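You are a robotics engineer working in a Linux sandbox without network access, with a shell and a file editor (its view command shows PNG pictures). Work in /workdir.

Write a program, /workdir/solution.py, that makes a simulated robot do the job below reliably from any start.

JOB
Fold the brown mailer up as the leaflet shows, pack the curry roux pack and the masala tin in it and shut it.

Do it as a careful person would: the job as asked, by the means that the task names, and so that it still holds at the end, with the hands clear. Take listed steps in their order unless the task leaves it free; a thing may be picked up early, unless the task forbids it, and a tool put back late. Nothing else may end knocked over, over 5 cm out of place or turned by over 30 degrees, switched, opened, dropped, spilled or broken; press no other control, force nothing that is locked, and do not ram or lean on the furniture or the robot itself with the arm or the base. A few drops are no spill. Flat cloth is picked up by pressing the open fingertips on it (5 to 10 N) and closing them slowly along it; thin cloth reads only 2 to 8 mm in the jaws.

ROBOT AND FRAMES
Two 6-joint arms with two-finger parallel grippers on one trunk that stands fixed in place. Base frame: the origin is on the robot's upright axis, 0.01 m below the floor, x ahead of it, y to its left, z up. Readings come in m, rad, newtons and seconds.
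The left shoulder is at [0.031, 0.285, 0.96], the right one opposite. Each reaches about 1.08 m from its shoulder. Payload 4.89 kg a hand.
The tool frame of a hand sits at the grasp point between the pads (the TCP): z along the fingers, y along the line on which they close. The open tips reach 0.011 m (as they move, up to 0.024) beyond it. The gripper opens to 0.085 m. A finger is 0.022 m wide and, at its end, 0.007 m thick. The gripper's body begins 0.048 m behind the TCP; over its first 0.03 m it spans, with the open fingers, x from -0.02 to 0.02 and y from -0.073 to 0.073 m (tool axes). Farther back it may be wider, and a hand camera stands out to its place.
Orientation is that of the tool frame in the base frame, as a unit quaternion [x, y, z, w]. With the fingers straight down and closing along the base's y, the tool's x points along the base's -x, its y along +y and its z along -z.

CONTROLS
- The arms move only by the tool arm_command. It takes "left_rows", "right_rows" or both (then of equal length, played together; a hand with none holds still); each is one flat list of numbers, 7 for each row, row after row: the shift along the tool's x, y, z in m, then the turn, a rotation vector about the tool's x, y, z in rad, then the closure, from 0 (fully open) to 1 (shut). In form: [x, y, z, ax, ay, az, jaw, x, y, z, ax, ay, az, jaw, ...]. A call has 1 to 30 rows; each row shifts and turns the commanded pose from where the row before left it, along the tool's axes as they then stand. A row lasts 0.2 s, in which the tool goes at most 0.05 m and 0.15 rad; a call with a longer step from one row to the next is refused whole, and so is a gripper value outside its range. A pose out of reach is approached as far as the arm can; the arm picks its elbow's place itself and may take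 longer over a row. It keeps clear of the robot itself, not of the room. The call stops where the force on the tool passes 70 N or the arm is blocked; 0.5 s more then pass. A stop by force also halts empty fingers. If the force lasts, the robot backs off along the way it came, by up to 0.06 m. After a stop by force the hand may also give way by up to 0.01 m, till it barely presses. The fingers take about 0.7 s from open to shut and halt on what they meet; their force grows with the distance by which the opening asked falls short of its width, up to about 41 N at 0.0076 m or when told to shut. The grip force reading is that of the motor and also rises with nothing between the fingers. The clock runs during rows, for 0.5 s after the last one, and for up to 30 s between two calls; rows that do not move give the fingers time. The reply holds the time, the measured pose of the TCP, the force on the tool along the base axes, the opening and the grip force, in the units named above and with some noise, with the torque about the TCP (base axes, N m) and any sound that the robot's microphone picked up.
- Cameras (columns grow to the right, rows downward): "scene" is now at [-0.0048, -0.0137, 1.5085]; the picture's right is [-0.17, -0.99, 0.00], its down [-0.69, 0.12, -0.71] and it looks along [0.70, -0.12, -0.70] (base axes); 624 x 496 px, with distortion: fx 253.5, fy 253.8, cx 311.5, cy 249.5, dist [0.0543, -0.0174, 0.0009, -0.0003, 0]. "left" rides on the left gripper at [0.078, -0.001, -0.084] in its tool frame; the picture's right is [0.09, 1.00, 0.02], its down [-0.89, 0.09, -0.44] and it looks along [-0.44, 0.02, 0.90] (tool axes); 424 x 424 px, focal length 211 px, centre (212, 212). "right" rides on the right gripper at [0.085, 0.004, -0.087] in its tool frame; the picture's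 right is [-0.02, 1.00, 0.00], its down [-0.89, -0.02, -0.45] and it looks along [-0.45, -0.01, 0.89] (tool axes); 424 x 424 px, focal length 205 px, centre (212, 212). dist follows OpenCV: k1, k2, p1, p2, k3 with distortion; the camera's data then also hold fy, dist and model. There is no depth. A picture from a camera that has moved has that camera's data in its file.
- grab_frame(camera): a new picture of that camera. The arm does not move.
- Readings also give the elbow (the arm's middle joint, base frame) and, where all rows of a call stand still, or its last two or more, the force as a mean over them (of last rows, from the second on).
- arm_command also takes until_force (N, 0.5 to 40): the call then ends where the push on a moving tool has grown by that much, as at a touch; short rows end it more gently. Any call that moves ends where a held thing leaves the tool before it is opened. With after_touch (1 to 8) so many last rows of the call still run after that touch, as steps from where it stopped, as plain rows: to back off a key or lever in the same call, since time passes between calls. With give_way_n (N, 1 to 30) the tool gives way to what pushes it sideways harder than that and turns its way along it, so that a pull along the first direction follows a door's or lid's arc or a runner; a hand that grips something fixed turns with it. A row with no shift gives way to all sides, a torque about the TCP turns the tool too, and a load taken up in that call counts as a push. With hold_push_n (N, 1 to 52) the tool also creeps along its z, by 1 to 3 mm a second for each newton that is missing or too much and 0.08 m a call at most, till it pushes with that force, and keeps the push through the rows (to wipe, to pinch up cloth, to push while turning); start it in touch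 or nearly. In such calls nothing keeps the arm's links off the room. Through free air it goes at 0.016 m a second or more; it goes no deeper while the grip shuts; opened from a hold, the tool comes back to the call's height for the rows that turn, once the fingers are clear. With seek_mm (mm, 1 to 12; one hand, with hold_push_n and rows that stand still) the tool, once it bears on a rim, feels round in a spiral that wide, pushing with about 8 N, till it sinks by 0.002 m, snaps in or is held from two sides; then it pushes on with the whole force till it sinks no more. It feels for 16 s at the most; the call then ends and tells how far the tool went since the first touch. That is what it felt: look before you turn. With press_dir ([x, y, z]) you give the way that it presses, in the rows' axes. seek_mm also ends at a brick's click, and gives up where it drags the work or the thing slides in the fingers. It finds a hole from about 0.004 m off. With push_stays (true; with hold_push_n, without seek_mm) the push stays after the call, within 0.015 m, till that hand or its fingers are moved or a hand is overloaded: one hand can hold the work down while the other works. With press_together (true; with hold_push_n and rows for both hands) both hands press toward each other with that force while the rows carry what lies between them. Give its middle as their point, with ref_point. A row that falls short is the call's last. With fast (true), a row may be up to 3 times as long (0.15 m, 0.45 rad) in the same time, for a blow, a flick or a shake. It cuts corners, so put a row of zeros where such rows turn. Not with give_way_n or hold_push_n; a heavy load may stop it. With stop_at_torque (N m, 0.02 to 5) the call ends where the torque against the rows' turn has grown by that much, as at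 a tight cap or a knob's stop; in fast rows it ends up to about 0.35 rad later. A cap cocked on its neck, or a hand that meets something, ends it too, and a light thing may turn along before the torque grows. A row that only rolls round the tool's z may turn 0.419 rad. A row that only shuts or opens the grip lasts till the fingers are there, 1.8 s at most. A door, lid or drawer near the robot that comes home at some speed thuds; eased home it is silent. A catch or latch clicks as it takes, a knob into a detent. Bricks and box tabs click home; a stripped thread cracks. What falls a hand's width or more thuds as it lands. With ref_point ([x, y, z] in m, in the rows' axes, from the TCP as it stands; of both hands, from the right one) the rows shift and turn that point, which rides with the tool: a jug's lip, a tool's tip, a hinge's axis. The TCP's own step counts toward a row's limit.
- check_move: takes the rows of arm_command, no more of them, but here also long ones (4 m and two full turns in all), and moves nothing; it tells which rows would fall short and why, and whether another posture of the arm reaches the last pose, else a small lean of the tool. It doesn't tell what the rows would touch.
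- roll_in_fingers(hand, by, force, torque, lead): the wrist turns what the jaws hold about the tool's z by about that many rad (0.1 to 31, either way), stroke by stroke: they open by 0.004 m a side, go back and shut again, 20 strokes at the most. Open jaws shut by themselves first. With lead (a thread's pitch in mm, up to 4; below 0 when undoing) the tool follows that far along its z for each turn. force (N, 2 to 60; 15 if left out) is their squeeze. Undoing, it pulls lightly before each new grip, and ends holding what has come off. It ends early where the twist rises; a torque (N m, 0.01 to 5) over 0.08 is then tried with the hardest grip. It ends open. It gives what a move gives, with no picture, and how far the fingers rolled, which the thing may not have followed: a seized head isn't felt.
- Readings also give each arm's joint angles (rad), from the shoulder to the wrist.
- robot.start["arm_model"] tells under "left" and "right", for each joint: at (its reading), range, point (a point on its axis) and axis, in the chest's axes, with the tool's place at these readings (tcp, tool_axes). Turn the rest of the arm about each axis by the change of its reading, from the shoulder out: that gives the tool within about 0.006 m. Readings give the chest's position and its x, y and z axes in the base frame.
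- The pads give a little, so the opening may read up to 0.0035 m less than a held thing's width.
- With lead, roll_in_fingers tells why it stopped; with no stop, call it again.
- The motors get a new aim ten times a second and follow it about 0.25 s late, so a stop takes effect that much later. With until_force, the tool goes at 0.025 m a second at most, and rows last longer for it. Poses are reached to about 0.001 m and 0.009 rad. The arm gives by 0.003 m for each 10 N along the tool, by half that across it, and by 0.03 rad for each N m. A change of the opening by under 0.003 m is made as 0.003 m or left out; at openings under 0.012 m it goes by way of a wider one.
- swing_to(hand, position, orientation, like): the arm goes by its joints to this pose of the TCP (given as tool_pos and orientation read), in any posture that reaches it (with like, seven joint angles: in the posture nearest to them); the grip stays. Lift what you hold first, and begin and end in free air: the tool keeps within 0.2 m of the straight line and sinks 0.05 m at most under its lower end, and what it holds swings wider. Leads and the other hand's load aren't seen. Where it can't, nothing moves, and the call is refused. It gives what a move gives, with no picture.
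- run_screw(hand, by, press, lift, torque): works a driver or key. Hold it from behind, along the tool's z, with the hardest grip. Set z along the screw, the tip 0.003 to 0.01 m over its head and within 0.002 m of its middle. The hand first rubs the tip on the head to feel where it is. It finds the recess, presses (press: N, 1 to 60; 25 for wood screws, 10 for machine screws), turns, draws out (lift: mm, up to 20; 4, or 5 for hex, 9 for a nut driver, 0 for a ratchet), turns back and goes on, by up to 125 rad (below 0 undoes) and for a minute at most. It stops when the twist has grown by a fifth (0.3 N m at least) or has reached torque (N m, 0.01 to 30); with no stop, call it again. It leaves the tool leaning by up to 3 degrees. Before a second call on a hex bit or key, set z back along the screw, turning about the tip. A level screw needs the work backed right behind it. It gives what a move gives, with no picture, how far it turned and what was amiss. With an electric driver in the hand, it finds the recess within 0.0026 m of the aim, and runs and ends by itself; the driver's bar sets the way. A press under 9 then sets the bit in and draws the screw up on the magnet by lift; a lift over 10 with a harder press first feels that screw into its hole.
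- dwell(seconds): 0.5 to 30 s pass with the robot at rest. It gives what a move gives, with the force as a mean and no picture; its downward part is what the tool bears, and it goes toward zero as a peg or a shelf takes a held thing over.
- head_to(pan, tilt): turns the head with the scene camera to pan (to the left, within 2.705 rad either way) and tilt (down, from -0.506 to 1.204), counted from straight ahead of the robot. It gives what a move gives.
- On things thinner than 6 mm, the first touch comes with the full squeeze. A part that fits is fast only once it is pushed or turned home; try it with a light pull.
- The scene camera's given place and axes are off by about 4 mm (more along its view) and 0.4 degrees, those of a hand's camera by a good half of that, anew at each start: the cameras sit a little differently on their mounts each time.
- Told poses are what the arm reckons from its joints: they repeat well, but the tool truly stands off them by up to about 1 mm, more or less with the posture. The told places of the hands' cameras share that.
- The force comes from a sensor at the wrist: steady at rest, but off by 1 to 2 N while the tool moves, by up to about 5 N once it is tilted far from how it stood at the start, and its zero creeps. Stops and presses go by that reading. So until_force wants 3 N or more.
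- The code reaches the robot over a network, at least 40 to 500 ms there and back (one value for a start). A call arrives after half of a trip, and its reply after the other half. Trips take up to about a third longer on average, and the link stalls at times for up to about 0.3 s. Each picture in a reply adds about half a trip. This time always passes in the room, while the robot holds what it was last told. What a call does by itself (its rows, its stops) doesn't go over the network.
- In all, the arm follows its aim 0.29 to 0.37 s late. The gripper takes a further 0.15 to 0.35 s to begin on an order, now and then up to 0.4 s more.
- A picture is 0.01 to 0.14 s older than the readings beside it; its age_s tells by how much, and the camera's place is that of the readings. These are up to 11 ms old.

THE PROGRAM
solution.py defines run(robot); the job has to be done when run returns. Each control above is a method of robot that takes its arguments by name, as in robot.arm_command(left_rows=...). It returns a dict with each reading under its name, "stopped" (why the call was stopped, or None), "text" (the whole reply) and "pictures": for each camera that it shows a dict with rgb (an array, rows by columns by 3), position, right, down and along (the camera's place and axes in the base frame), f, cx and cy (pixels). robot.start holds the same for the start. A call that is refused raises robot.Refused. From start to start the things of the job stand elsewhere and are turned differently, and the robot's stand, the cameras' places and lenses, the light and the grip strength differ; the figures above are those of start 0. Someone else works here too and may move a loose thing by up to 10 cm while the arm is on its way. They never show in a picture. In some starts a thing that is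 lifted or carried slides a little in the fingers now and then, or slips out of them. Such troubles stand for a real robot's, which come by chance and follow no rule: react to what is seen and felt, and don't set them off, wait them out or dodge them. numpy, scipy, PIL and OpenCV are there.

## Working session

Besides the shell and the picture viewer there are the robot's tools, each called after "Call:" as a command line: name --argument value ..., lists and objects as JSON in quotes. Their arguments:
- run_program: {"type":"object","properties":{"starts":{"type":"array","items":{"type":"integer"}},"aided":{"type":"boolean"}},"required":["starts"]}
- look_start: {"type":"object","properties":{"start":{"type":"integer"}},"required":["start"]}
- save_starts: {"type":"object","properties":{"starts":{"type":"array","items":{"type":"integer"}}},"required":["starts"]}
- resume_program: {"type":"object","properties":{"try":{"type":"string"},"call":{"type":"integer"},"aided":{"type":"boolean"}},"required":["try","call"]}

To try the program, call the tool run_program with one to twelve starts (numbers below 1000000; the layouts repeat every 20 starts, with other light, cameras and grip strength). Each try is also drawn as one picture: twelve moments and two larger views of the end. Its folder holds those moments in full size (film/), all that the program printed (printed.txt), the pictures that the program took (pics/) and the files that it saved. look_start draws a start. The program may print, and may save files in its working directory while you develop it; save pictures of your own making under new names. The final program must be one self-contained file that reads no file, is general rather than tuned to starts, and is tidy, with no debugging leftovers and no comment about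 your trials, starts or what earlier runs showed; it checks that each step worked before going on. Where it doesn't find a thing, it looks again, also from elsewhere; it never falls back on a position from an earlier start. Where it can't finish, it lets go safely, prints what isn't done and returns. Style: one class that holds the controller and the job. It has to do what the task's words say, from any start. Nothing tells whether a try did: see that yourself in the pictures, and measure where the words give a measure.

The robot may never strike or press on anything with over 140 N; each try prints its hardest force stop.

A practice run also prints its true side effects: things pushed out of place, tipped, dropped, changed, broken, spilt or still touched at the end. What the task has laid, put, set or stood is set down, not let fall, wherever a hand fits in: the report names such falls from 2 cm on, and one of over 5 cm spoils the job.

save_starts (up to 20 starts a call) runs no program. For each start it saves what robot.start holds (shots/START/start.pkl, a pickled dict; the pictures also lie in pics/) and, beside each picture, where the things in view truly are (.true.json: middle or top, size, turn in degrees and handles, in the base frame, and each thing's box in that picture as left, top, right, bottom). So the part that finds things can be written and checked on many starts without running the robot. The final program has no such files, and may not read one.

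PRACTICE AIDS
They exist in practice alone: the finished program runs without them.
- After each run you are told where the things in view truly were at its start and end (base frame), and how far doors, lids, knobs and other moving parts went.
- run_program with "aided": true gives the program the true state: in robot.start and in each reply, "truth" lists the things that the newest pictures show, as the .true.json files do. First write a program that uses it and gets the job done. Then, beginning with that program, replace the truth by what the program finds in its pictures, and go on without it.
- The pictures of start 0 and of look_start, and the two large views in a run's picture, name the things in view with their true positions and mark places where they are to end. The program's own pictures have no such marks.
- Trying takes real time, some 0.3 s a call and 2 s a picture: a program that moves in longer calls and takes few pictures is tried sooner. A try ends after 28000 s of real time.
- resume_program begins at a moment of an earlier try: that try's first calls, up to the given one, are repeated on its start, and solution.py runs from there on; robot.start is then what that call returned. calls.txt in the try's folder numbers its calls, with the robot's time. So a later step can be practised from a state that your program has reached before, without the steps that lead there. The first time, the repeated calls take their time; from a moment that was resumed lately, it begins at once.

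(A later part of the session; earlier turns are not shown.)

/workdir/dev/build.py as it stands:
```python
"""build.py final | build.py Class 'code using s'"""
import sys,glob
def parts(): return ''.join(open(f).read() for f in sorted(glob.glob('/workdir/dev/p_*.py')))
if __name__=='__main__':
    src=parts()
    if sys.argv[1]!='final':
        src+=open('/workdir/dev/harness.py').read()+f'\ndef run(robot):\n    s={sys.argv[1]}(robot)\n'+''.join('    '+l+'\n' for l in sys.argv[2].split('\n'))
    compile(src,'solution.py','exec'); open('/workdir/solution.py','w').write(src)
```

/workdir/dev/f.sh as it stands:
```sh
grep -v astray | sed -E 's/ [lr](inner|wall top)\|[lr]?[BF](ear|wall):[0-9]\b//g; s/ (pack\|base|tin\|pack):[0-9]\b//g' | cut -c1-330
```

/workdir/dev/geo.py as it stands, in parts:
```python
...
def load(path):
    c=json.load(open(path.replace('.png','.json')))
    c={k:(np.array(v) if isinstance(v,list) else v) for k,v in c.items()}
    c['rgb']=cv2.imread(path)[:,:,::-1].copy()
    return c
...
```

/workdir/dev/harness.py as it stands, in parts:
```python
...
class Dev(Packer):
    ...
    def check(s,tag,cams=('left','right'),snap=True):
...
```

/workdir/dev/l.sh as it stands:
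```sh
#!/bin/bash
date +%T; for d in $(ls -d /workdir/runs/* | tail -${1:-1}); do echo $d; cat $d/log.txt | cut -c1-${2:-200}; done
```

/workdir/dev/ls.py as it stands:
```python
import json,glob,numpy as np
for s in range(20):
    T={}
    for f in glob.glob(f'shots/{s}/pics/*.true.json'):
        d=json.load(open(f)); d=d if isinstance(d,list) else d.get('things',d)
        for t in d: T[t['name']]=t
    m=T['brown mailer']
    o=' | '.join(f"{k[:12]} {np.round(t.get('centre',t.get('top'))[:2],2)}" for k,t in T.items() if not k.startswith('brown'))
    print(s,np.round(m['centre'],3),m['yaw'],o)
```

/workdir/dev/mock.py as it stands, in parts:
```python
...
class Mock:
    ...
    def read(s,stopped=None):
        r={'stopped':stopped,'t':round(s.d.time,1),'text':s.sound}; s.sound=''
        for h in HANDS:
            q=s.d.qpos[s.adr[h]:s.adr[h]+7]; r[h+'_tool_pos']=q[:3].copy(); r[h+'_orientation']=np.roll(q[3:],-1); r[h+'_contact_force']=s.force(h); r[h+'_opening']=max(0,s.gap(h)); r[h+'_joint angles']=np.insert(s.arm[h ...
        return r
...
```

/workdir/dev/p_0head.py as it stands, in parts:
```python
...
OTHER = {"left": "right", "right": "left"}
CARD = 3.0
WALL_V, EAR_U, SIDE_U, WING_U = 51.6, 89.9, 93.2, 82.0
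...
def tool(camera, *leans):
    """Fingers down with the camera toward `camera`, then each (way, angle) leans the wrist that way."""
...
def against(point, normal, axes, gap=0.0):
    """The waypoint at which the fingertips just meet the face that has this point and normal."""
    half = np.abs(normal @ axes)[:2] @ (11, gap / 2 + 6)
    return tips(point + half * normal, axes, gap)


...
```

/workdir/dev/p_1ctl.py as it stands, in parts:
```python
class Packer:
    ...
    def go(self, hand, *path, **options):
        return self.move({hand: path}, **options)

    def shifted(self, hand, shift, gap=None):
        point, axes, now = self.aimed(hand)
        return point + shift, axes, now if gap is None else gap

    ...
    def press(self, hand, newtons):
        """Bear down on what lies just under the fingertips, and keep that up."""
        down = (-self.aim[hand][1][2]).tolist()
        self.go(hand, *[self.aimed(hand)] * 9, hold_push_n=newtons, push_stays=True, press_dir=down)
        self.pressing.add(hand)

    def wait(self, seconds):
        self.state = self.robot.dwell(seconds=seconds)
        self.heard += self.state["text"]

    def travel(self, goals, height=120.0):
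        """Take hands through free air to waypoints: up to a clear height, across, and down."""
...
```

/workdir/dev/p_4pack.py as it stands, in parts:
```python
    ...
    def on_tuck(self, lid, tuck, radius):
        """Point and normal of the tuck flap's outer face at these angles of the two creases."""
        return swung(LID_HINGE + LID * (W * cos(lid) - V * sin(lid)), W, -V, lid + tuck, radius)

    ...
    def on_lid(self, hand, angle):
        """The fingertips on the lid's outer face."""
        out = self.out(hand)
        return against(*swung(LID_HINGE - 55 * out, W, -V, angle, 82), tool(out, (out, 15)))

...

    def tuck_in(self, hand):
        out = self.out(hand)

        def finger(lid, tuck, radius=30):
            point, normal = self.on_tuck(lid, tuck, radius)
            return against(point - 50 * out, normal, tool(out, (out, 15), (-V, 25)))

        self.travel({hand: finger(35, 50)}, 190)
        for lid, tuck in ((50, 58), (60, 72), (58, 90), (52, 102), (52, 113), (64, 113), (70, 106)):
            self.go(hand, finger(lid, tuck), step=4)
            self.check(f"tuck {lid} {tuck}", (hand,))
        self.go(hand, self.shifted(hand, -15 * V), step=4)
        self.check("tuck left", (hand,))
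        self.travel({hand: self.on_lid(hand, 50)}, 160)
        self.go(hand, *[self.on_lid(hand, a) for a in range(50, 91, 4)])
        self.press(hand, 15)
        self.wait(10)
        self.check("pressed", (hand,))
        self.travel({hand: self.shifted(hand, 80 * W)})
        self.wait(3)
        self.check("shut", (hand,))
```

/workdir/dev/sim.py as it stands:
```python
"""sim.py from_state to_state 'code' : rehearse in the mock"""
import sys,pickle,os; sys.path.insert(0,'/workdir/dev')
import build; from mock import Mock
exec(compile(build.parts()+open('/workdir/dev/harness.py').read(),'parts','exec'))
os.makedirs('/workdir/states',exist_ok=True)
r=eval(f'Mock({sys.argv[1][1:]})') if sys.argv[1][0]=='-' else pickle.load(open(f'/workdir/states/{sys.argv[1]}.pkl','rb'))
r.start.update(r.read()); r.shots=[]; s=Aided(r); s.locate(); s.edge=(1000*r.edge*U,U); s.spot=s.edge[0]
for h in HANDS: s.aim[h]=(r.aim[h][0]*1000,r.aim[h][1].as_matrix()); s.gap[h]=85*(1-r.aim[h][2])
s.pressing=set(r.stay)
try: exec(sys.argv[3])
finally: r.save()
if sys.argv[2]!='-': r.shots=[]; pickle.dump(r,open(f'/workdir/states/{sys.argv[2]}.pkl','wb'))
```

View /workdir/runs/027_start7/film.png

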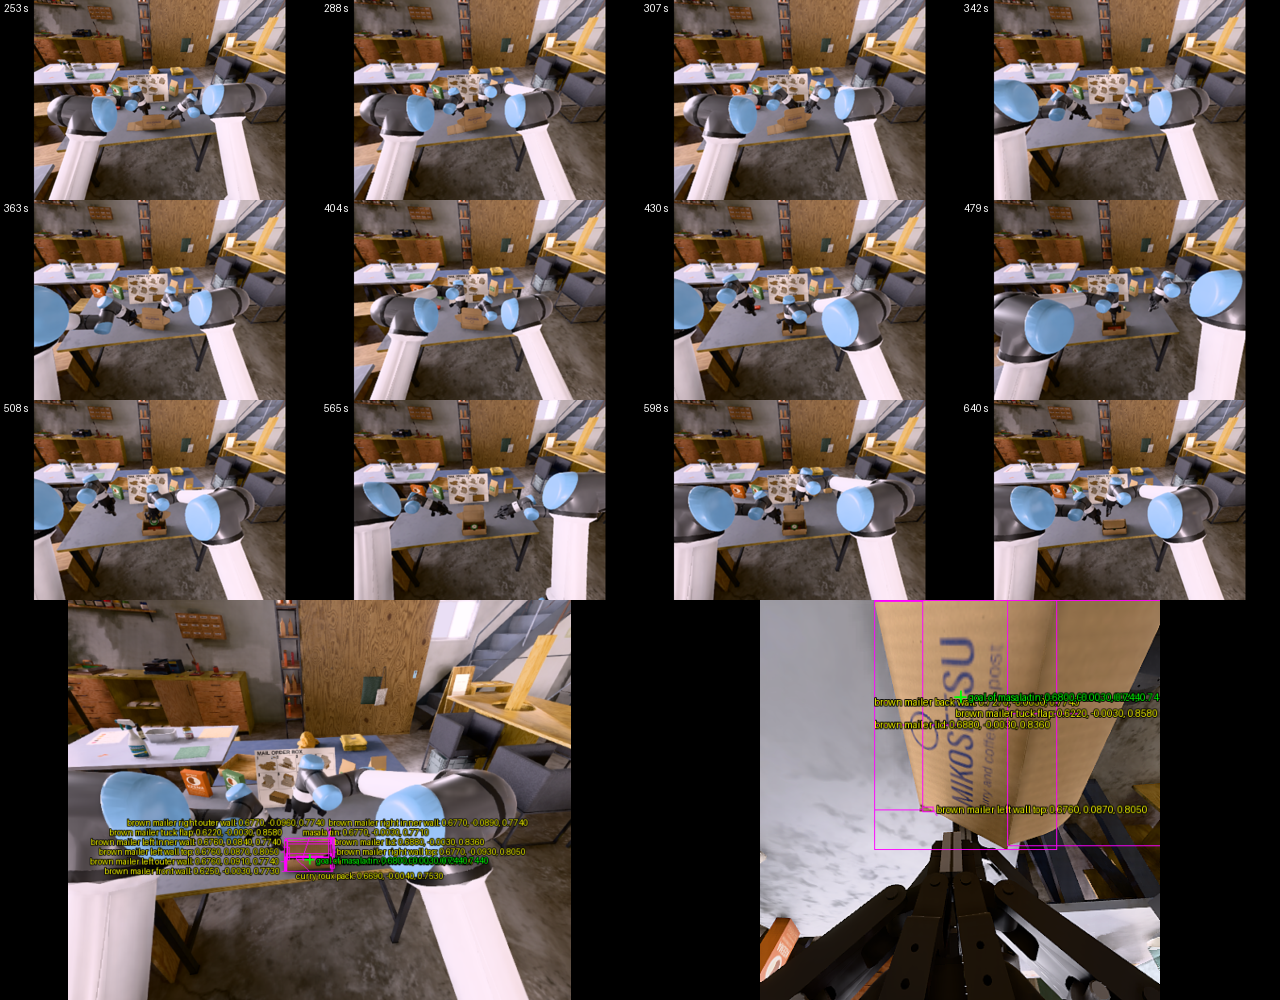

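```bash
cd /workdir && tail -50 runs/027_start7/calls.txt | cut -c1-120
```

```text
192 509.4 s arm_command
193 509.5 s grab_frame
194 513.8 s arm_command
195 513.9 s grab_frame
196 516.8 s arm_command
197 517.0 s grab_frame
198 519.4 s arm_command
199 519.6 s grab_frame
200 524.5 s arm_command
201 524.7 s grab_frame
202 524.9 s grab_frame
203 528.0 s arm_command
204 531.7 s arm_command
205 532.7 s arm_command
206 535.3 s arm_command
207 541.3 s arm_command
208 551.9 s dwell
209 552.1 s grab_frame
210 554.7 s arm_command
211 555.9 s arm_command
212 557.9 s arm_command
213 561.5 s arm_command
214 562.5 s arm_command
215 565.5 s arm_command
216 566.5 s arm_command
217 570.2 s arm_command
218 571.2 s arm_command
219 573.8 s arm_command
220 579.8 s arm_command
221 590.4 s dwell
222 590.6 s grab_frame
223 593.2 s arm_command
224 594.4 s arm_command
225 594.6 s grab_frame
226 594.8 s grab_frame
227 597.7 s arm_command
228 600.2 s arm_command
229 604.2 s arm_command
230 610.9 s dwell
231 611.0 s grab_frame
232 613.3 s arm_command
233 616.4 s arm_command
234 616.5 s grab_frame
235 620.6 s arm_command
236 621.6 s arm_command
237 626.4 s arm_command
238 637.2 s dwell
239 637.4 s grab_frame
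240 639.4 s arm_command
241 639.6 s grab_frame
```

```bash
cd /workdir && python3 - <<'E'
s=open('dev/p_4pack.py').read()
i=s.index('    def tuck_in(self, hand):')
s=s[:i]+'''    def tuck_in(self, hand):
        """Back the box with one hand while the other curls the tuck flap in behind the front wall."""
        other, out = OTHER[hand], self.out(hand)

        def finger(lid, tuck):
            point, normal = self.on_tuck(lid, tuck, 37)
            return against(point - 55 * out, normal, tool(out, (out, 15), (-V, 30)))

        back = against(-62 * out + (WALL_V + CARD / 2) * V + 48 * W, V, tool(-out, (-out, 50), (V, 15)))
        self.travel({hand: finger(42, 50), other: (back[0] + 12 * V, *back[1:])}, 150)
        self.go(other, back, step=4)
        for lid, tuck in ((51, 56), (56, 72), (52, 90), (46, 104), (45, 122), (54, 122), (63, 120), (65, 108)):
            self.go(hand, finger(lid, tuck), step=4)
            self.check(f"tuck {lid} {tuck}", (hand,))
        self.go(hand, self.shifted(hand, -20 * V), step=4)
        self.check("tuck left", (hand,))

    def press_lid(self, hand):
        self.travel({hand: self.on_lid(hand, 50)}, 160)
        self.go(hand, *[self.on_lid(hand, a) for a in range(50, 91, 4)])
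        self.check("down", (hand,))
        self.press(hand, 15)
        self.wait(10)
        self.check("pressed", (hand,))
        self.travel({hand: self.shifted(hand, 80 * W)})
        self.wait(3)
        self.check("shut", (hand,))
'''
open('dev/p_4pack.py','w').write(s)
E
python3 dev/sim.py g f 's.az=-100; s.el=10; s.flat=False
s.quiet=True; s.crease_lid("right"); s.quiet=False; s.tuck_in("right"); s.press_lid("right")' 2>&1 | sh dev/f.sh
```

```text
[250.4] tuck 51 56: F=90 B=91 lfe=90 rfe=90 lbe=90 rbe=90 LO=90 LT=88 LI=92 RO=90 RT=88 RI=92 lid=52 lw=93 rw=94 tuck=58 | [ 0.1 -0.   1.5] yaw 0 tilt 0 Fl [0. 0. 0.] Fr [0. 0. 0.] gaps 0.0 0.0
        l+pad|lwall top:5 l-pad|lwall top:5 {'arms': 125}
[251.8] tuck 56 72: lid=57 tuck=69 | [0.1 0.4 1.5] yaw 0 tilt 0 Fl [-0.   0.6  0.1] Fr [ 0.1 -0.9  0.6] gaps 0.0 2.6
        l-pad|Bwall:1 r+pad|tuck flap:1 r-pad|tuck flap:2 {'arms': 269}
[252.7] tuck 52 90: B=89 lid=58 tuck=79 | [0.1 0.2 1.5] yaw 0 tilt 0 Fl [-0.2  3.1  0.3] Fr [ 0.6 -2.7  1. ] gaps 0.0 0.0
        l-pad|Bwall:3 r-pad|tuck flap:3 {'arms': 262}
[253.5] tuck 46 104: B=88 lid=53 tuck=96 | [0.2 0.  1.5] yaw 0 tilt 0 Fl [-0.8  4.3 -0. ] Fr [ 1.5 -4.1  1.9] gaps 0.0 0.2
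        l-pad|Bwall:4 r-pad|tuck flap:5 {'arms': 255}
[254.4] tuck 45 122: B=86 lid=55 tuck=114 | [0.3 0.3 1.5] yaw 1 tilt 0 Fl [-1.9  4.9 -0.3] Fr [ 2.7 -4.2  2.2] gaps 0.0 0.0
        l-pad|Bwall:6 r-pad|tuck flap:6 {'arms': 247}
[255.4] tuck 54 122: lid=64 | [0.2 0.  1.5] yaw 1 tilt 0 Fl [-2.8  5.7 -0.4] Fr [ 3.  -5.4  1.8] gaps 0.0 0.0
        l-pad|Bwall:6 r-pad|tuck flap:6 {'arms': 246}
[256.4] tuck 63 120: lid=72 tuck=116 | [0.2 0.6 1.5] yaw 1 tilt 0 Fl [-2.3  4.5  0.9] Fr [ 2.3 -5.4  1.4] gaps 0.0 2.2
        l-pad|Bwall:6 r-pad|tuck flap:6 {'arms': 245}
[257.1] tuck 65 108: F=86 B=88 lid=73 tuck=98 | [0.1 0.  1.5] yaw 0 tilt 0 Fl [-1.   2.1  0.7] Fr [ 0.2 -1.   1. ] gaps 0.0 0.0
        l-pad|Bwall:4 r-pad|tuck flap:4 tuck flap|Fwall:2 {'arms': 248}
[258.3] tuck left: F=83 lid=64 tuck=84 | [ 0.4 -0.7  1.5] yaw 1 tilt 0 Fl [-0.1  0.6  0.4] Fr [ 0.4 -1.1  0.5] gaps 0.0 0.4
        l-pad|Bwall:1 r-pad|tuck flap:1 tuck flap|Fwall:2 {'arms': 254}
[263.0] down: F=91 B=91 lid=86 tuck=52 | [ -4.6 -16.9   1.5] yaw 9 tilt 0 Fl [0. 0. 0.] Fr [3.1 1.7 9.7] gaps 0.0 0.0
        l-pad|Bwall:0 r+pad|lid:10 tuck flap|Fwall:5 {'arms': 195}
[265.5] pressed: tuck=46 | [ -5.2 -16.7   1.5] yaw 11 tilt 0 Fl [0. 0. 0.] Fr [ 0.7  2.6 15.9] gaps 0.0 1.3
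        r+pad|lid:20 tuck flap|Fwall:12 {'arms': 194}
[268.5] shut: lid=54 tuck=63 | [ -8.1 -27.1   1.5] yaw 18 tilt 0 Fl [0. 0. 0.] Fr [0. 0. 0.] gaps 0.0 0.5
        r+pad|lid:2 {'arms': 198}
```

```bash
cd /workdir && python3 dev/build.py Aided 's.resume(741.); s.pressing={"left"}
s.tuck_in("right"); s.press_lid("right"); s.travel({h:s.parked(h) for h in HANDS}); s.wait(10); s.check("end")'
```

```text
(no output)
```

Call:
resume_program --try "027_start7" --call 241 --aided true

```text
start 7: the program ran to its end; ended at 708 s after 40 calls; force stops 0; side effects: none; picture: runs/028_start7/film.png
truly, at the start (base frame, m): brown mailer middle [0.753, 0.076, 0.742], turned -86.0 degrees; curry roux pack middle [0.983, 0.39, 0.75], turned 91.0 degrees; brown mailer inside top [0.757, 0.077, 0.744], turned -86.0 degrees; masala tin middle [0.907, -0.109, 0.749], turned -24.0 degrees; brown mailer right inner wall middle [0.767, -0.117, 0.742], turned to -0.0 degrees (shut 90.0, open 0.0); brown mailer right wall top middle [0.764, -0.083, 0.742], turned to -0.0 degrees (shut 90.0, open 0.0); brown mailer left inner wall middle [0.738, 0.27, 0.742], turned to -0.0 degrees (shut 90.0, open 0.0); brown mailer right front ear middle [0.679, -0.042, 0.742], turned to -0.0 degrees (shut 90.0, open 0.0); brown mailer right outer wall middle [0.762, -0.048, 0.742], turned to -0.0 degrees (shut 90.0, open 0.0); brown mailer left wall top middle [0.741, 0.236, 0.742], turned to -0.0 degrees (shut 90.0, open 0.0); brown mailer left front ear middle [0.663, 0.183, 0.742], turned to -0.0 degrees (shut 90.0, open 0.0); brown mailer left outer wall middle [0.744, 0.201, 0.742], turned to -0.0 degrees (shut 90.0, open 0.0); brown mailer right back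 ear middle [0.842, -0.03, 0.742], turned to 0.0 degrees (shut 90.0, open 0.0); brown mailer left back ear middle [0.826, 0.195, 0.742], turned to 0.0 degrees (shut 90.0, open 0.0); brown mailer front wall middle [0.67, 0.07, 0.742], turned to 0.0 degrees (shut 90.0, open 0.0); brown mailer right lid wing middle [0.924, -0.016, 0.742], turned to 0.0 degrees (shut 90.0, open 0.0)
truly, at the end (base frame, m): brown mailer right wall top middle [0.681, -0.093, 0.805], turned to 93.2 degrees (shut 90.0, open 0.0); brown mailer left wall top middle [0.672, 0.087, 0.805], turned to 93.4 degrees (shut 90.0, open 0.0); brown mailer right outer wall middle [0.682, -0.097, 0.774], turned to 89.6 degrees (shut 90.0, open 0.0); brown mailer left outer wall middle [0.672, 0.09, 0.774], turned to 89.6 degrees (shut 90.0, open 0.0); brown mailer right inner wall middle [0.681, -0.09, 0.774], turned to 86.1 degrees (shut 90.0, open 0.0); brown mailer left inner wall middle [0.672, 0.083, 0.774], turned to 85.9 degrees (shut 90.0, open 0.0); brown mailer lid middle [0.677, -0.003, 0.803], turned to 91.5 degrees (shut 90.0, open 0.0); brown mailer front wall middle [0.625, -0.006, 0.773], turned to 89.2 degrees (shut 90.0, open 0.0)
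truly, parts that move: brown mailer right inner wall turns from 90 (shut) to 0 (open) degrees: -0 at the start, -0 to 103.6 on the way, 86.1 at the end; brown mailer right wall top turns from 90 (shut) to 0 (open) degrees: -0 at the start, -0 to 98.4 on the way, 93.2 at the end; brown mailer left inner wall turns from 90 (shut) to 0 (open) degrees: -0 at the start, -0 to 105.6 on the way, 85.9 at the end; brown mailer right front ear turns from 90 (shut) to 0 (open) degrees: -0 at the start, -0 to 100.4 on the way, 89.9 at the end; brown mailer right outer wall turns from 90 (shut) to 0 (open) degrees: -0 at the start, -0 to 90.5 on the way, 89.6 at the end; brown mailer left wall top turns from 90 (shut) to 0 (open) degrees: -0 at the start, -0 to 98.5 on the way, 93.4 at the end; brown mailer left front ear turns from 90 (shut) to 0 (open) degrees: -0 at the start, -0 to 99.3 on the way, 89.9 at the end; brown mailer left outer wall turns from 90 (shut) to 0 (open) degrees: -0 at the start, -0 to 90.4 on the way, 89.6 at the end
```

```bash
cd /workdir && sh dev/l.sh | grep -v astray | cut -c1-260
```

```text
14:50:58
/workdir/runs/028_start7
    frame [676.4  -2.9 741. ] -89.73467847377786
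[650.8] 1 tuck 51 56: F=90 B=91 LO=90 LT=93 LI=86 RO=90 RT=93 RI=86 lid=51 lw=100 tuck=56 | [ 0.1 -1.4  1. ] yaw 1 tilt 0 Fl [ 1.3 -0.  -1.3] Fr [1.5 0.6 0.4] gaps 0.0 0.0
[653.0] 2 tuck 56 72: lid=57 tuck=69 | [ 0.1 -1.4  1. ] yaw 1 tilt 0 Fl [ 1.1  0.5 -1.2] Fr [ 1.2 -1.   1.3] gaps 0.0 0.0
[654.6] 3 tuck 52 90: lid=56 tuck=85 | [ 0.1 -0.4  1. ] yaw 2 tilt 0 Fl [ 0.4  2.9 -1.2] Fr [ 2.  -2.9  1.8] gaps 0.0 0.0
[656.2] 4 tuck 46 104: lid=50 tuck=101 | [ 0.1 -0.4  1. ] yaw 2 tilt 0 Fl [-0.5  4.1 -1.5] Fr [ 3.1 -3.9  2.1] gaps 0.0 0.0
[657.9] 5 tuck 45 122: B=89 lid=51 tuck=115 | [ 0.1 -0.4  2. ] yaw 2 tilt 1 Fl [-0.1  8.8 -2.7] Fr [ 3.9 -9.4  5.7] gaps 0.0 0.0
[659.6] 6 tuck 54 122: lid=61 | [0.1 0.6 2. ] yaw 2 tilt 1 Fl [-1.4 10.6 -3.8] Fr [  5.3 -10.9   5.5] gaps 0.0 0.0
[661.5] 7 tuck 63 120: lid=71 | [-0.8  1.6  2. ] yaw 2 tilt 1 Fl [-2.5 10.9 -3.8] Fr [  4.1 -11.7   3.2] gaps 0.0 0.0
[662.9] 8 tuck 65 108: tuck=108 | [0.2 1.6 1. ] yaw 3 tilt 0 Fl [-1.   4.5 -2.5] Fr [ 2.9 -3.6  1.9] gaps 0.0 0.0
[664.9] 9 tuck left: tuck=103 | [0.1 0.6 1. ] yaw 3 tilt 0 Fl [ 0.7 -0.4 -0.9] Fr [0.7 0.7 0.4] gaps 0.0 0.0
[670.9] 10 down: B=91 lid=89 tuck=91 | [ 0.1 -0.4  1. ] yaw 3 tilt 0 Fl [ 0.4 -0.1 -1.6] Fr [ 0.6 -0.5  1.3] gaps 0.0 0.0
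[684.3] 11 pressed: lid=92 tuck=88 | [0.1 0.6 1. ] yaw 3 tilt 0 Fl [ 0.6 -0.  -1.4] Fr [ 1.4 -3.8 14.8] gaps 0.0 0.0
[691.8] 12 shut:  | [0.1 0.6 1. ] yaw 3 tilt 0 Fl [ 0.7 -0.6 -1.2] Fr [ 0.2 -0.2 -0.9] gaps 0.0 0.0
[707.5] 13 end:  | [0.1 0.6 1. ] yaw 3 tilt 0 Fl [ 0.1  0.5 -1.2] Fr [ 0.6  0.1 -0.9] gaps 0.0 0.0
```

```bash
cd /workdir; mkdir -p bak/v1 && cp dev/p_*.py dev/harness.py bak/v1/; cat dev/c.py; python3 dev/c.py 27 4 400 5:l 10:r 11:l 11:r 13:l 21:l 21:r 24:l; python3 - <<'E'
import pickle
c=pickle.load(open('/workdir/runs/027_start7/chk_021.pkl','rb'))
print({k:(v if k!='rgb' else v.shape) for k,v in c['pics']['left'].items()})
st=pickle.load(open('/workdir/shots/7/start.pkl','rb')); print({k:(v if k!='rgb' else v.shape) for k,v in st['pictures']['scene'].items()}); print(list(st))
E
```

```text
"""c.py run cols size n[:cam] ... -> pics/a.png from chk pickles"""
import sys,glob,pickle,cv2,numpy as np
run=sorted(glob.glob(f'/workdir/runs/{sys.argv[1] if sys.argv[1]!="-" else ""}*'))[-1]; cols,size=int(sys.argv[2]),int(sys.argv[3]); ims=[]
for a in sys.argv[4:]:
    n,*c=a.split(':'); d=pickle.load(open(f'{run}/chk_{int(n):03d}.pkl','rb'))
    for k,p in d['pics'].items():
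        if not c or k[0] in c[0]:
            im=cv2.resize(p['rgb'][:,:,::-1],(size,size),interpolation=cv2.INTER_CUBIC).copy(); cv2.putText(im,d['tag']+' '+k,(3,14),0,.45,(0,255,255)); ims.append(im)
ims+=[0*ims[0]]*(-len(ims)%cols); cv2.imwrite('/workdir/pics/a.png',np.vstack([np.hstack(ims[k:k+cols]) for k in range(0,len(ims),cols)]))
{'position': array([0.6959, 0.3902, 0.9898]), 'right': array([ 0.9955, -0.0412,  0.0859]), 'down': array([-0.0873, -0.7538,  0.6512]), 'along': array([ 0.0379, -0.6557, -0.7541]), 'f': 206.7, 'cx': 212.0, 'cy': 212.0, 'age_s': 0.037, 'rgb': (424, 424, 3)}
{'position': array([ 0.0024, -0.0073,  1.5222]), 'right': array([-0.0832, -0.9965,  0.    ]), 'down': array([-0.5798,  0.0484, -0.8133]), 'along': array([ 0.8105, -0.0677, -0.5818]), 'f': 297.6, 'cx': 317.9, 'cy': 250.0, 'fy': 297.7, 'dist': array([0.0564, 0.0021, 0.0006, 0.001 , 0.    ]), 'model': 'radial', 'age_s': 0.022, 'rgb': (496, 624, 3)}
['stopped', 'text', 't', 'left_tool_pos', 'left_orientation', 'left_contact_force', 'left_wrist_torque', 'left_opening', 'left_finger_force', 'left_joint angles', 'left_elbow', 'right_tool_pos', 'right_orientation', 'right_contact_force', 'right_wrist_torque', 'right_opening', 'right_finger_force', 'right_joint angles', 'right_elbow', 'chest position', 'chest axes', 'head pan, tilt', 'pictures', 'arm_model']Traceback (most recent call last):
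  File "/workdir/dev/c.py", line 3, in <module>
    run=sorted(glob.glob(f'/workdir/runs/{sys.argv[1] if sys.argv[1]!="-" else ""}*'))[-1]; cols,size=int(sys.argv[2]),int(sys.argv[3]); ims=[]
        ~~~~~~~~~~~~~~~~~~~~~~~~~~~~~~~~~~~~~~~~~~~~~~~~~~~~~~~~~~~~~~~~~~~~~~~~~~~~~~^^^^
IndexError: list index out of range
```

View /workdir/pics/a.png

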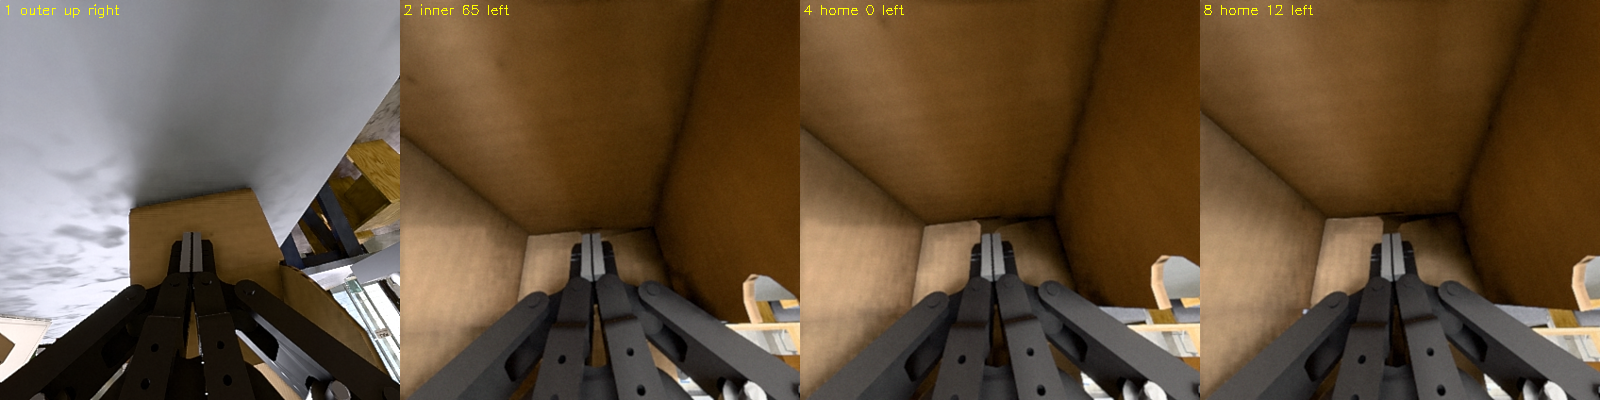

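```bash
cd /workdir && python3 dev/c.py 027 4 400 5:l 11:l 21:l 21:r; cp pics/a.png pics/b.png; python3 dev/c.py 017 4 400 1 5 9 20; python3 -c "
import cv2,numpy as np
cv2.imwrite('pics/a.png',np.vstack([cv2.imread('pics/b.png'),cv2.imread('pics/a.png')]))"; cat dev/geo.py dev/top.py; python3 dev/ls.py
```

```text
import numpy as np, cv2, json, pickle
def load(path):
    c=json.load(open(path.replace('.png','.json')))
    c={k:(np.array(v) if isinstance(v,list) else v) for k,v in c.items()}
    c['rgb']=cv2.imread(path)[:,:,::-1].copy()
    return c
def camR(c): 
    return np.array([c['right'],c['down'],c['along']])
def project(c,P):
    P=np.asarray(P,float); q=(P-c['position'])@camR(c).T
    x=q[...,0]/q[...,2]; y=q[...,1]/q[...,2]
    if 'dist' in c:
        k1,k2,p1,p2,k3=c['dist']; r=x*x+y*y; s=1+r*(k1+r*(k2+r*k3))
        x,y=x*s+2*p1*x*y+p2*(r+2*x*x), y*s+p1*(r+2*y*y)+2*p2*x*y
    return np.stack([c['f']*x+c['cx'],c.get('fy',c['f'])*y+c['cy']],-1)
def ray(c,uv):
    uv=np.asarray(uv,float).reshape(-1,1,2)
    K=np.array([[c['f'],0,c['cx']],[0,c.get('fy',c['f']),c['cy']],[0,0,1]])
    n=cv2.undistortPoints(uv,K,np.array(c.get('dist',np.zeros(5)),float)).reshape(-1,2)
    return np.c_[n,np.ones(len(n))]@camR(c)
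def onplane(c,uv,z):
    d=ray(c,uv); return c['position']+d*((z-c['position'][2])/d[:,2])[:,None]
import sys,json,numpy as np,cv2; sys.path.insert(0,'dev'); from geo import *
ims=[]
for s in map(int,sys.argv[1:]):
    c=load(f'shots/{s}/pics/000_scene.png'); T={t['name']:t for t in json.load(open(f'shots/{s}/pics/000_scene.true.json'))['things']}
    z=T['brown mailer']['foot_top_z'][0]
    X,Y=np.meshgrid(np.arange(1.3,.4,-.0025),np.arange(.8,-.8,-.0025),indexing='ij')
    uv=project(c,np.stack([X,Y,X*0+z],-1)).astype(np.float32)
    im=cv2.remap(c['rgb'],uv[...,0],uv[...,1],cv2.INTER_CUBIC)[:,:,::-1].copy()
    for x in np.arange(.5,1.3,.1):
        for y in np.arange(-.7,.8,.1): cv2.circle(im,(round((.8-y)/.0025),round((1.3-x)/.0025)),1,(0,255,255),-1)
        cv2.putText(im,'%.1f'%x,(2,round((1.3-x)/.0025)),0,.35,(0,255,255))
    cv2.putText(im,str(s),(40,14),0,.5,(0,255,255)); ims.append(im)
ims+=[0*im]*(len(ims)%2)
cv2.imwrite('pics/a.png',np.vstack([np.hstack(ims[k:k+2]) for k in range(0,len(ims),2)]))
0 [0.708 0.024 0.751] -97.0 curry roux p [0.94 0.22] | masala tin [ 0.79 -0.36]
1 [0.792 0.099 0.747] -114.0 curry roux p [1.05 0.37] | masala tin [ 0.86 -0.26]
2 [0.755 0.059 0.748] -122.0 curry roux p [1.  0.5] | masala tin [ 0.99 -0.17]
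3 [ 0.831 -0.018  0.744] 121.0 curry roux p [0.9  0.22] | masala tin [ 0.93 -0.35] | lid [0.33 0.88] | onion jar [0.33 0.88]
4 [0.739 0.112 0.737] -76.0 curry roux p [0.92 0.38] | masala tin [ 0.95 -0.2 ]
5 [ 0.882 -0.16   0.737] 99.0 curry roux p [0.96 0.2 ] | masala tin [ 0.91 -0.43]
6 [ 0.781 -0.068  0.736] 97.0 curry roux p [1.02 0.33] | masala tin [ 0.88 -0.34]
7 [0.753 0.076 0.742] -86.0 curry roux p [0.98 0.39] | masala tin [ 0.91 -0.11]
8 [0.828 0.026 0.748] 61.0 curry roux p [0.79 0.4 ] | masala tin [ 0.98 -0.15]
9 [0.706 0.019 0.732] -89.0 curry roux p [0.93 0.27] | masala tin [ 0.86 -0.23]
10 [0.75  0.082 0.748] -139.0 curry roux p [1.01 0.27] | masala tin [ 0.76 -0.27]
11 [ 0.799 -0.044  0.732] 35.0 curry roux p [0.87 0.48] | masala tin [ 1.03 -0.27]
12 [ 0.75  -0.112  0.75 ] -112.0 curry roux p [0.94 0.18] | masala tin [ 0.98 -0.37]
13 [ 0.807 -0.195  0.744] -162.0 curry roux p [0.85 0.13] | masala tin [ 0.82 -0.58]
14 [ 0.845 -0.208  0.737] 147.0 curry roux p [0.97 0.06] | masala tin [ 0.83 -0.57]
15 [ 0.788 -0.212  0.737] -125.0 curry roux p [0.9  0.08] | masala tin [ 0.83 -0.45]
16 [ 0.758 -0.045  0.738] -72.0 curry roux p [0.96 0.32] | masala tin [ 0.87 -0.3 ]
17 [0.859 0.063 0.749] 86.0 curry roux p [1.03 0.41] | masala tin [ 0.95 -0.32] | onion jar [0.31 0.95]
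18 [0.708 0.088 0.74 ] -78.0 curry roux p [0.79 0.34] | masala tin [ 0.88 -0.15]
19 [ 0.771 -0.048  0.742] 149.0 curry roux p [0.94 0.22] | masala tin [ 0.74 -0.4 ]
```

View /workdir/pics/a.png

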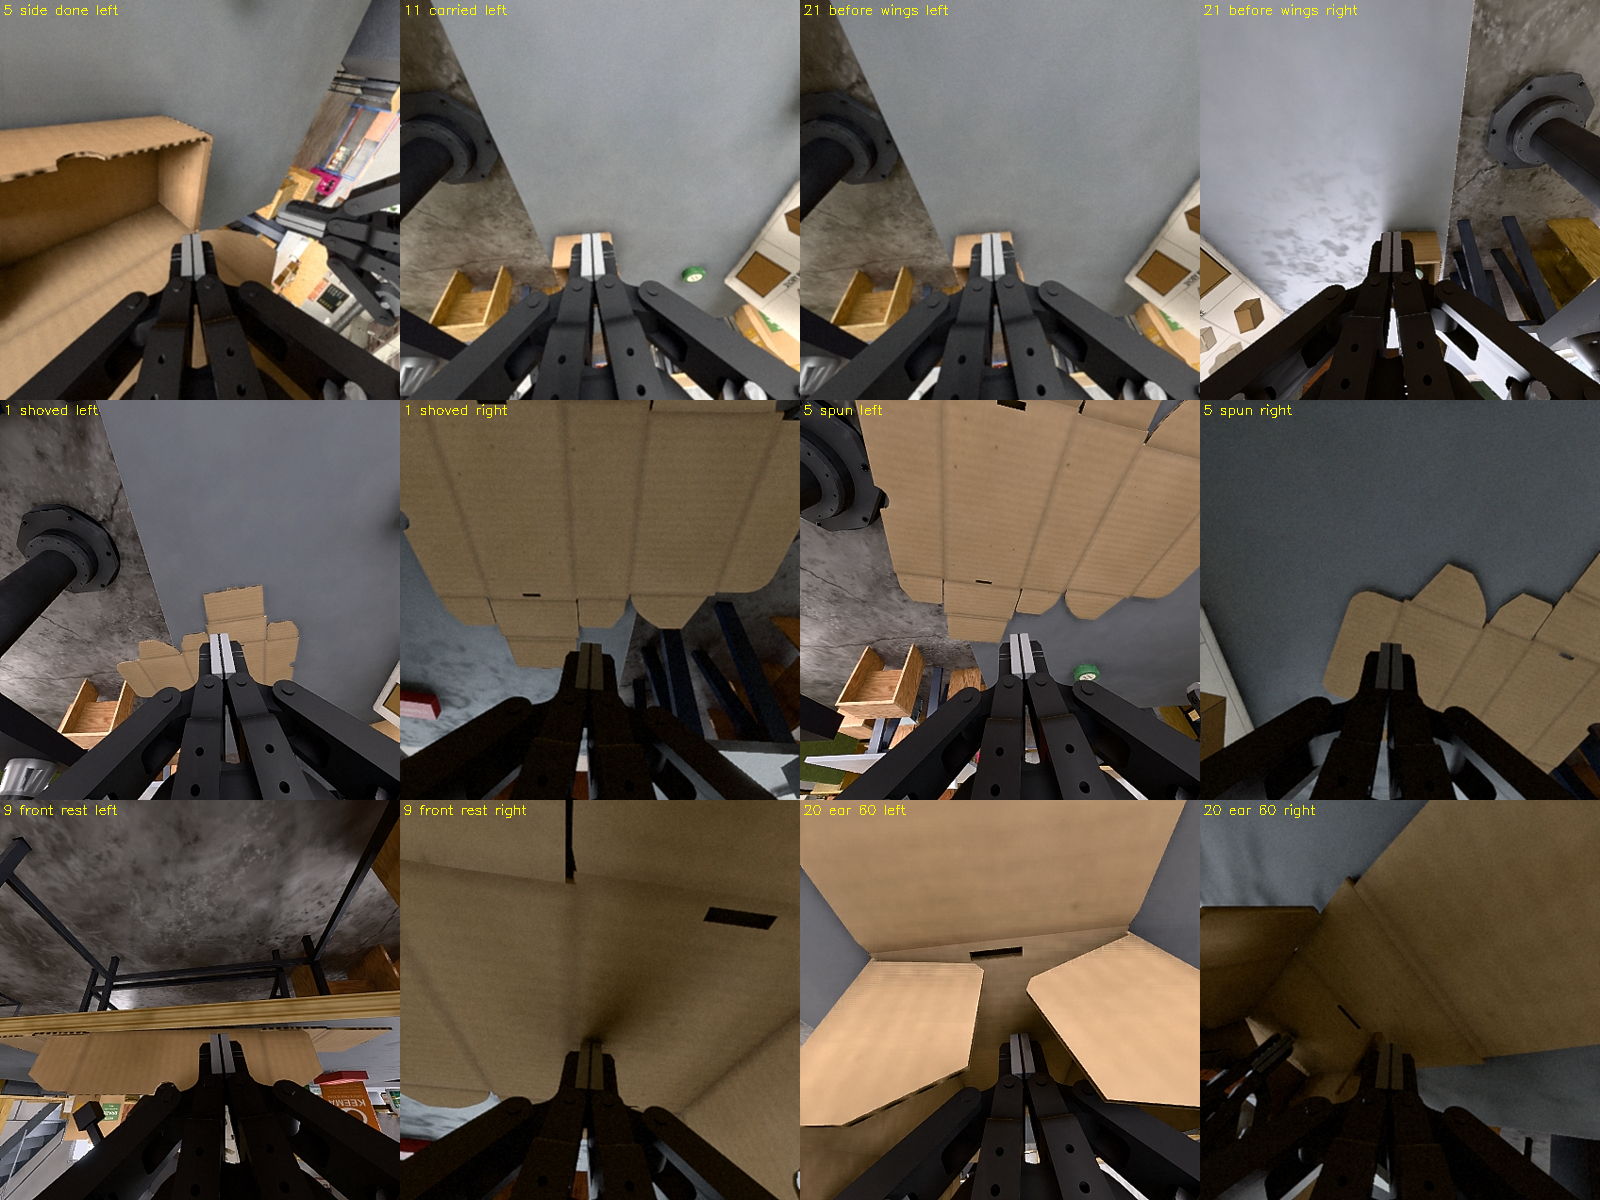

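```bash
cd /workdir && python3 dev/build.py Aided 'ALL=("left","right","scene")
s.move({h:[s.shifted(h,vec(200,0,70),0)]*3 for h in HANDS}); s.check("first",ALL); T0=s.T
m=T0["brown mailer"]; c=1000*np.array(m["centre"])+turn(W,m["yaw"])@MIDDLE
def eye(h,cam,lean,at,gap=0):
    R=tool(cam,(SIDE[h]*V,lean)); return (c+vec(*at)*(1,SIDE[h],1)-R@vec(82,0,-86),R,gap)
s.travel({h:eye(h,SIDE[h]*V,0,(0,210,290)) for h in HANDS},0); s.check("out")
s.travel({h:eye(h,-SIDE[h]*V,30,(0,130,300)) for h in HANDS},0); s.check("in")
s.travel({h:eye(h,-U,22,(-70,150,400)) for h in HANDS},0); s.check("look",ALL); T0.update(s.T)
for z in (150,65):
    g={}
    for h,n in (("left",PACK),("right",TIN)):
        p=1000*np.array(T0[n]["centre"]); way=unit((SHOULDER[h]-p)*(1,1,0)); p=p+way*max(0,stretch(h,p)-890)+z*W
        g[h]=tips(p,tool(way),80)
    s.travel(g,0); s.check("item")
s.travel({h:s.shifted(h,100*W,0) for h in HANDS},0)
s.travel({"left":tips(c+12*W,tool(-U))},0); s.go("left",s.shifted("left",-20*W),step=1,until_force=3); s.check("touch",("left",))'
```

```text
(no output)
```

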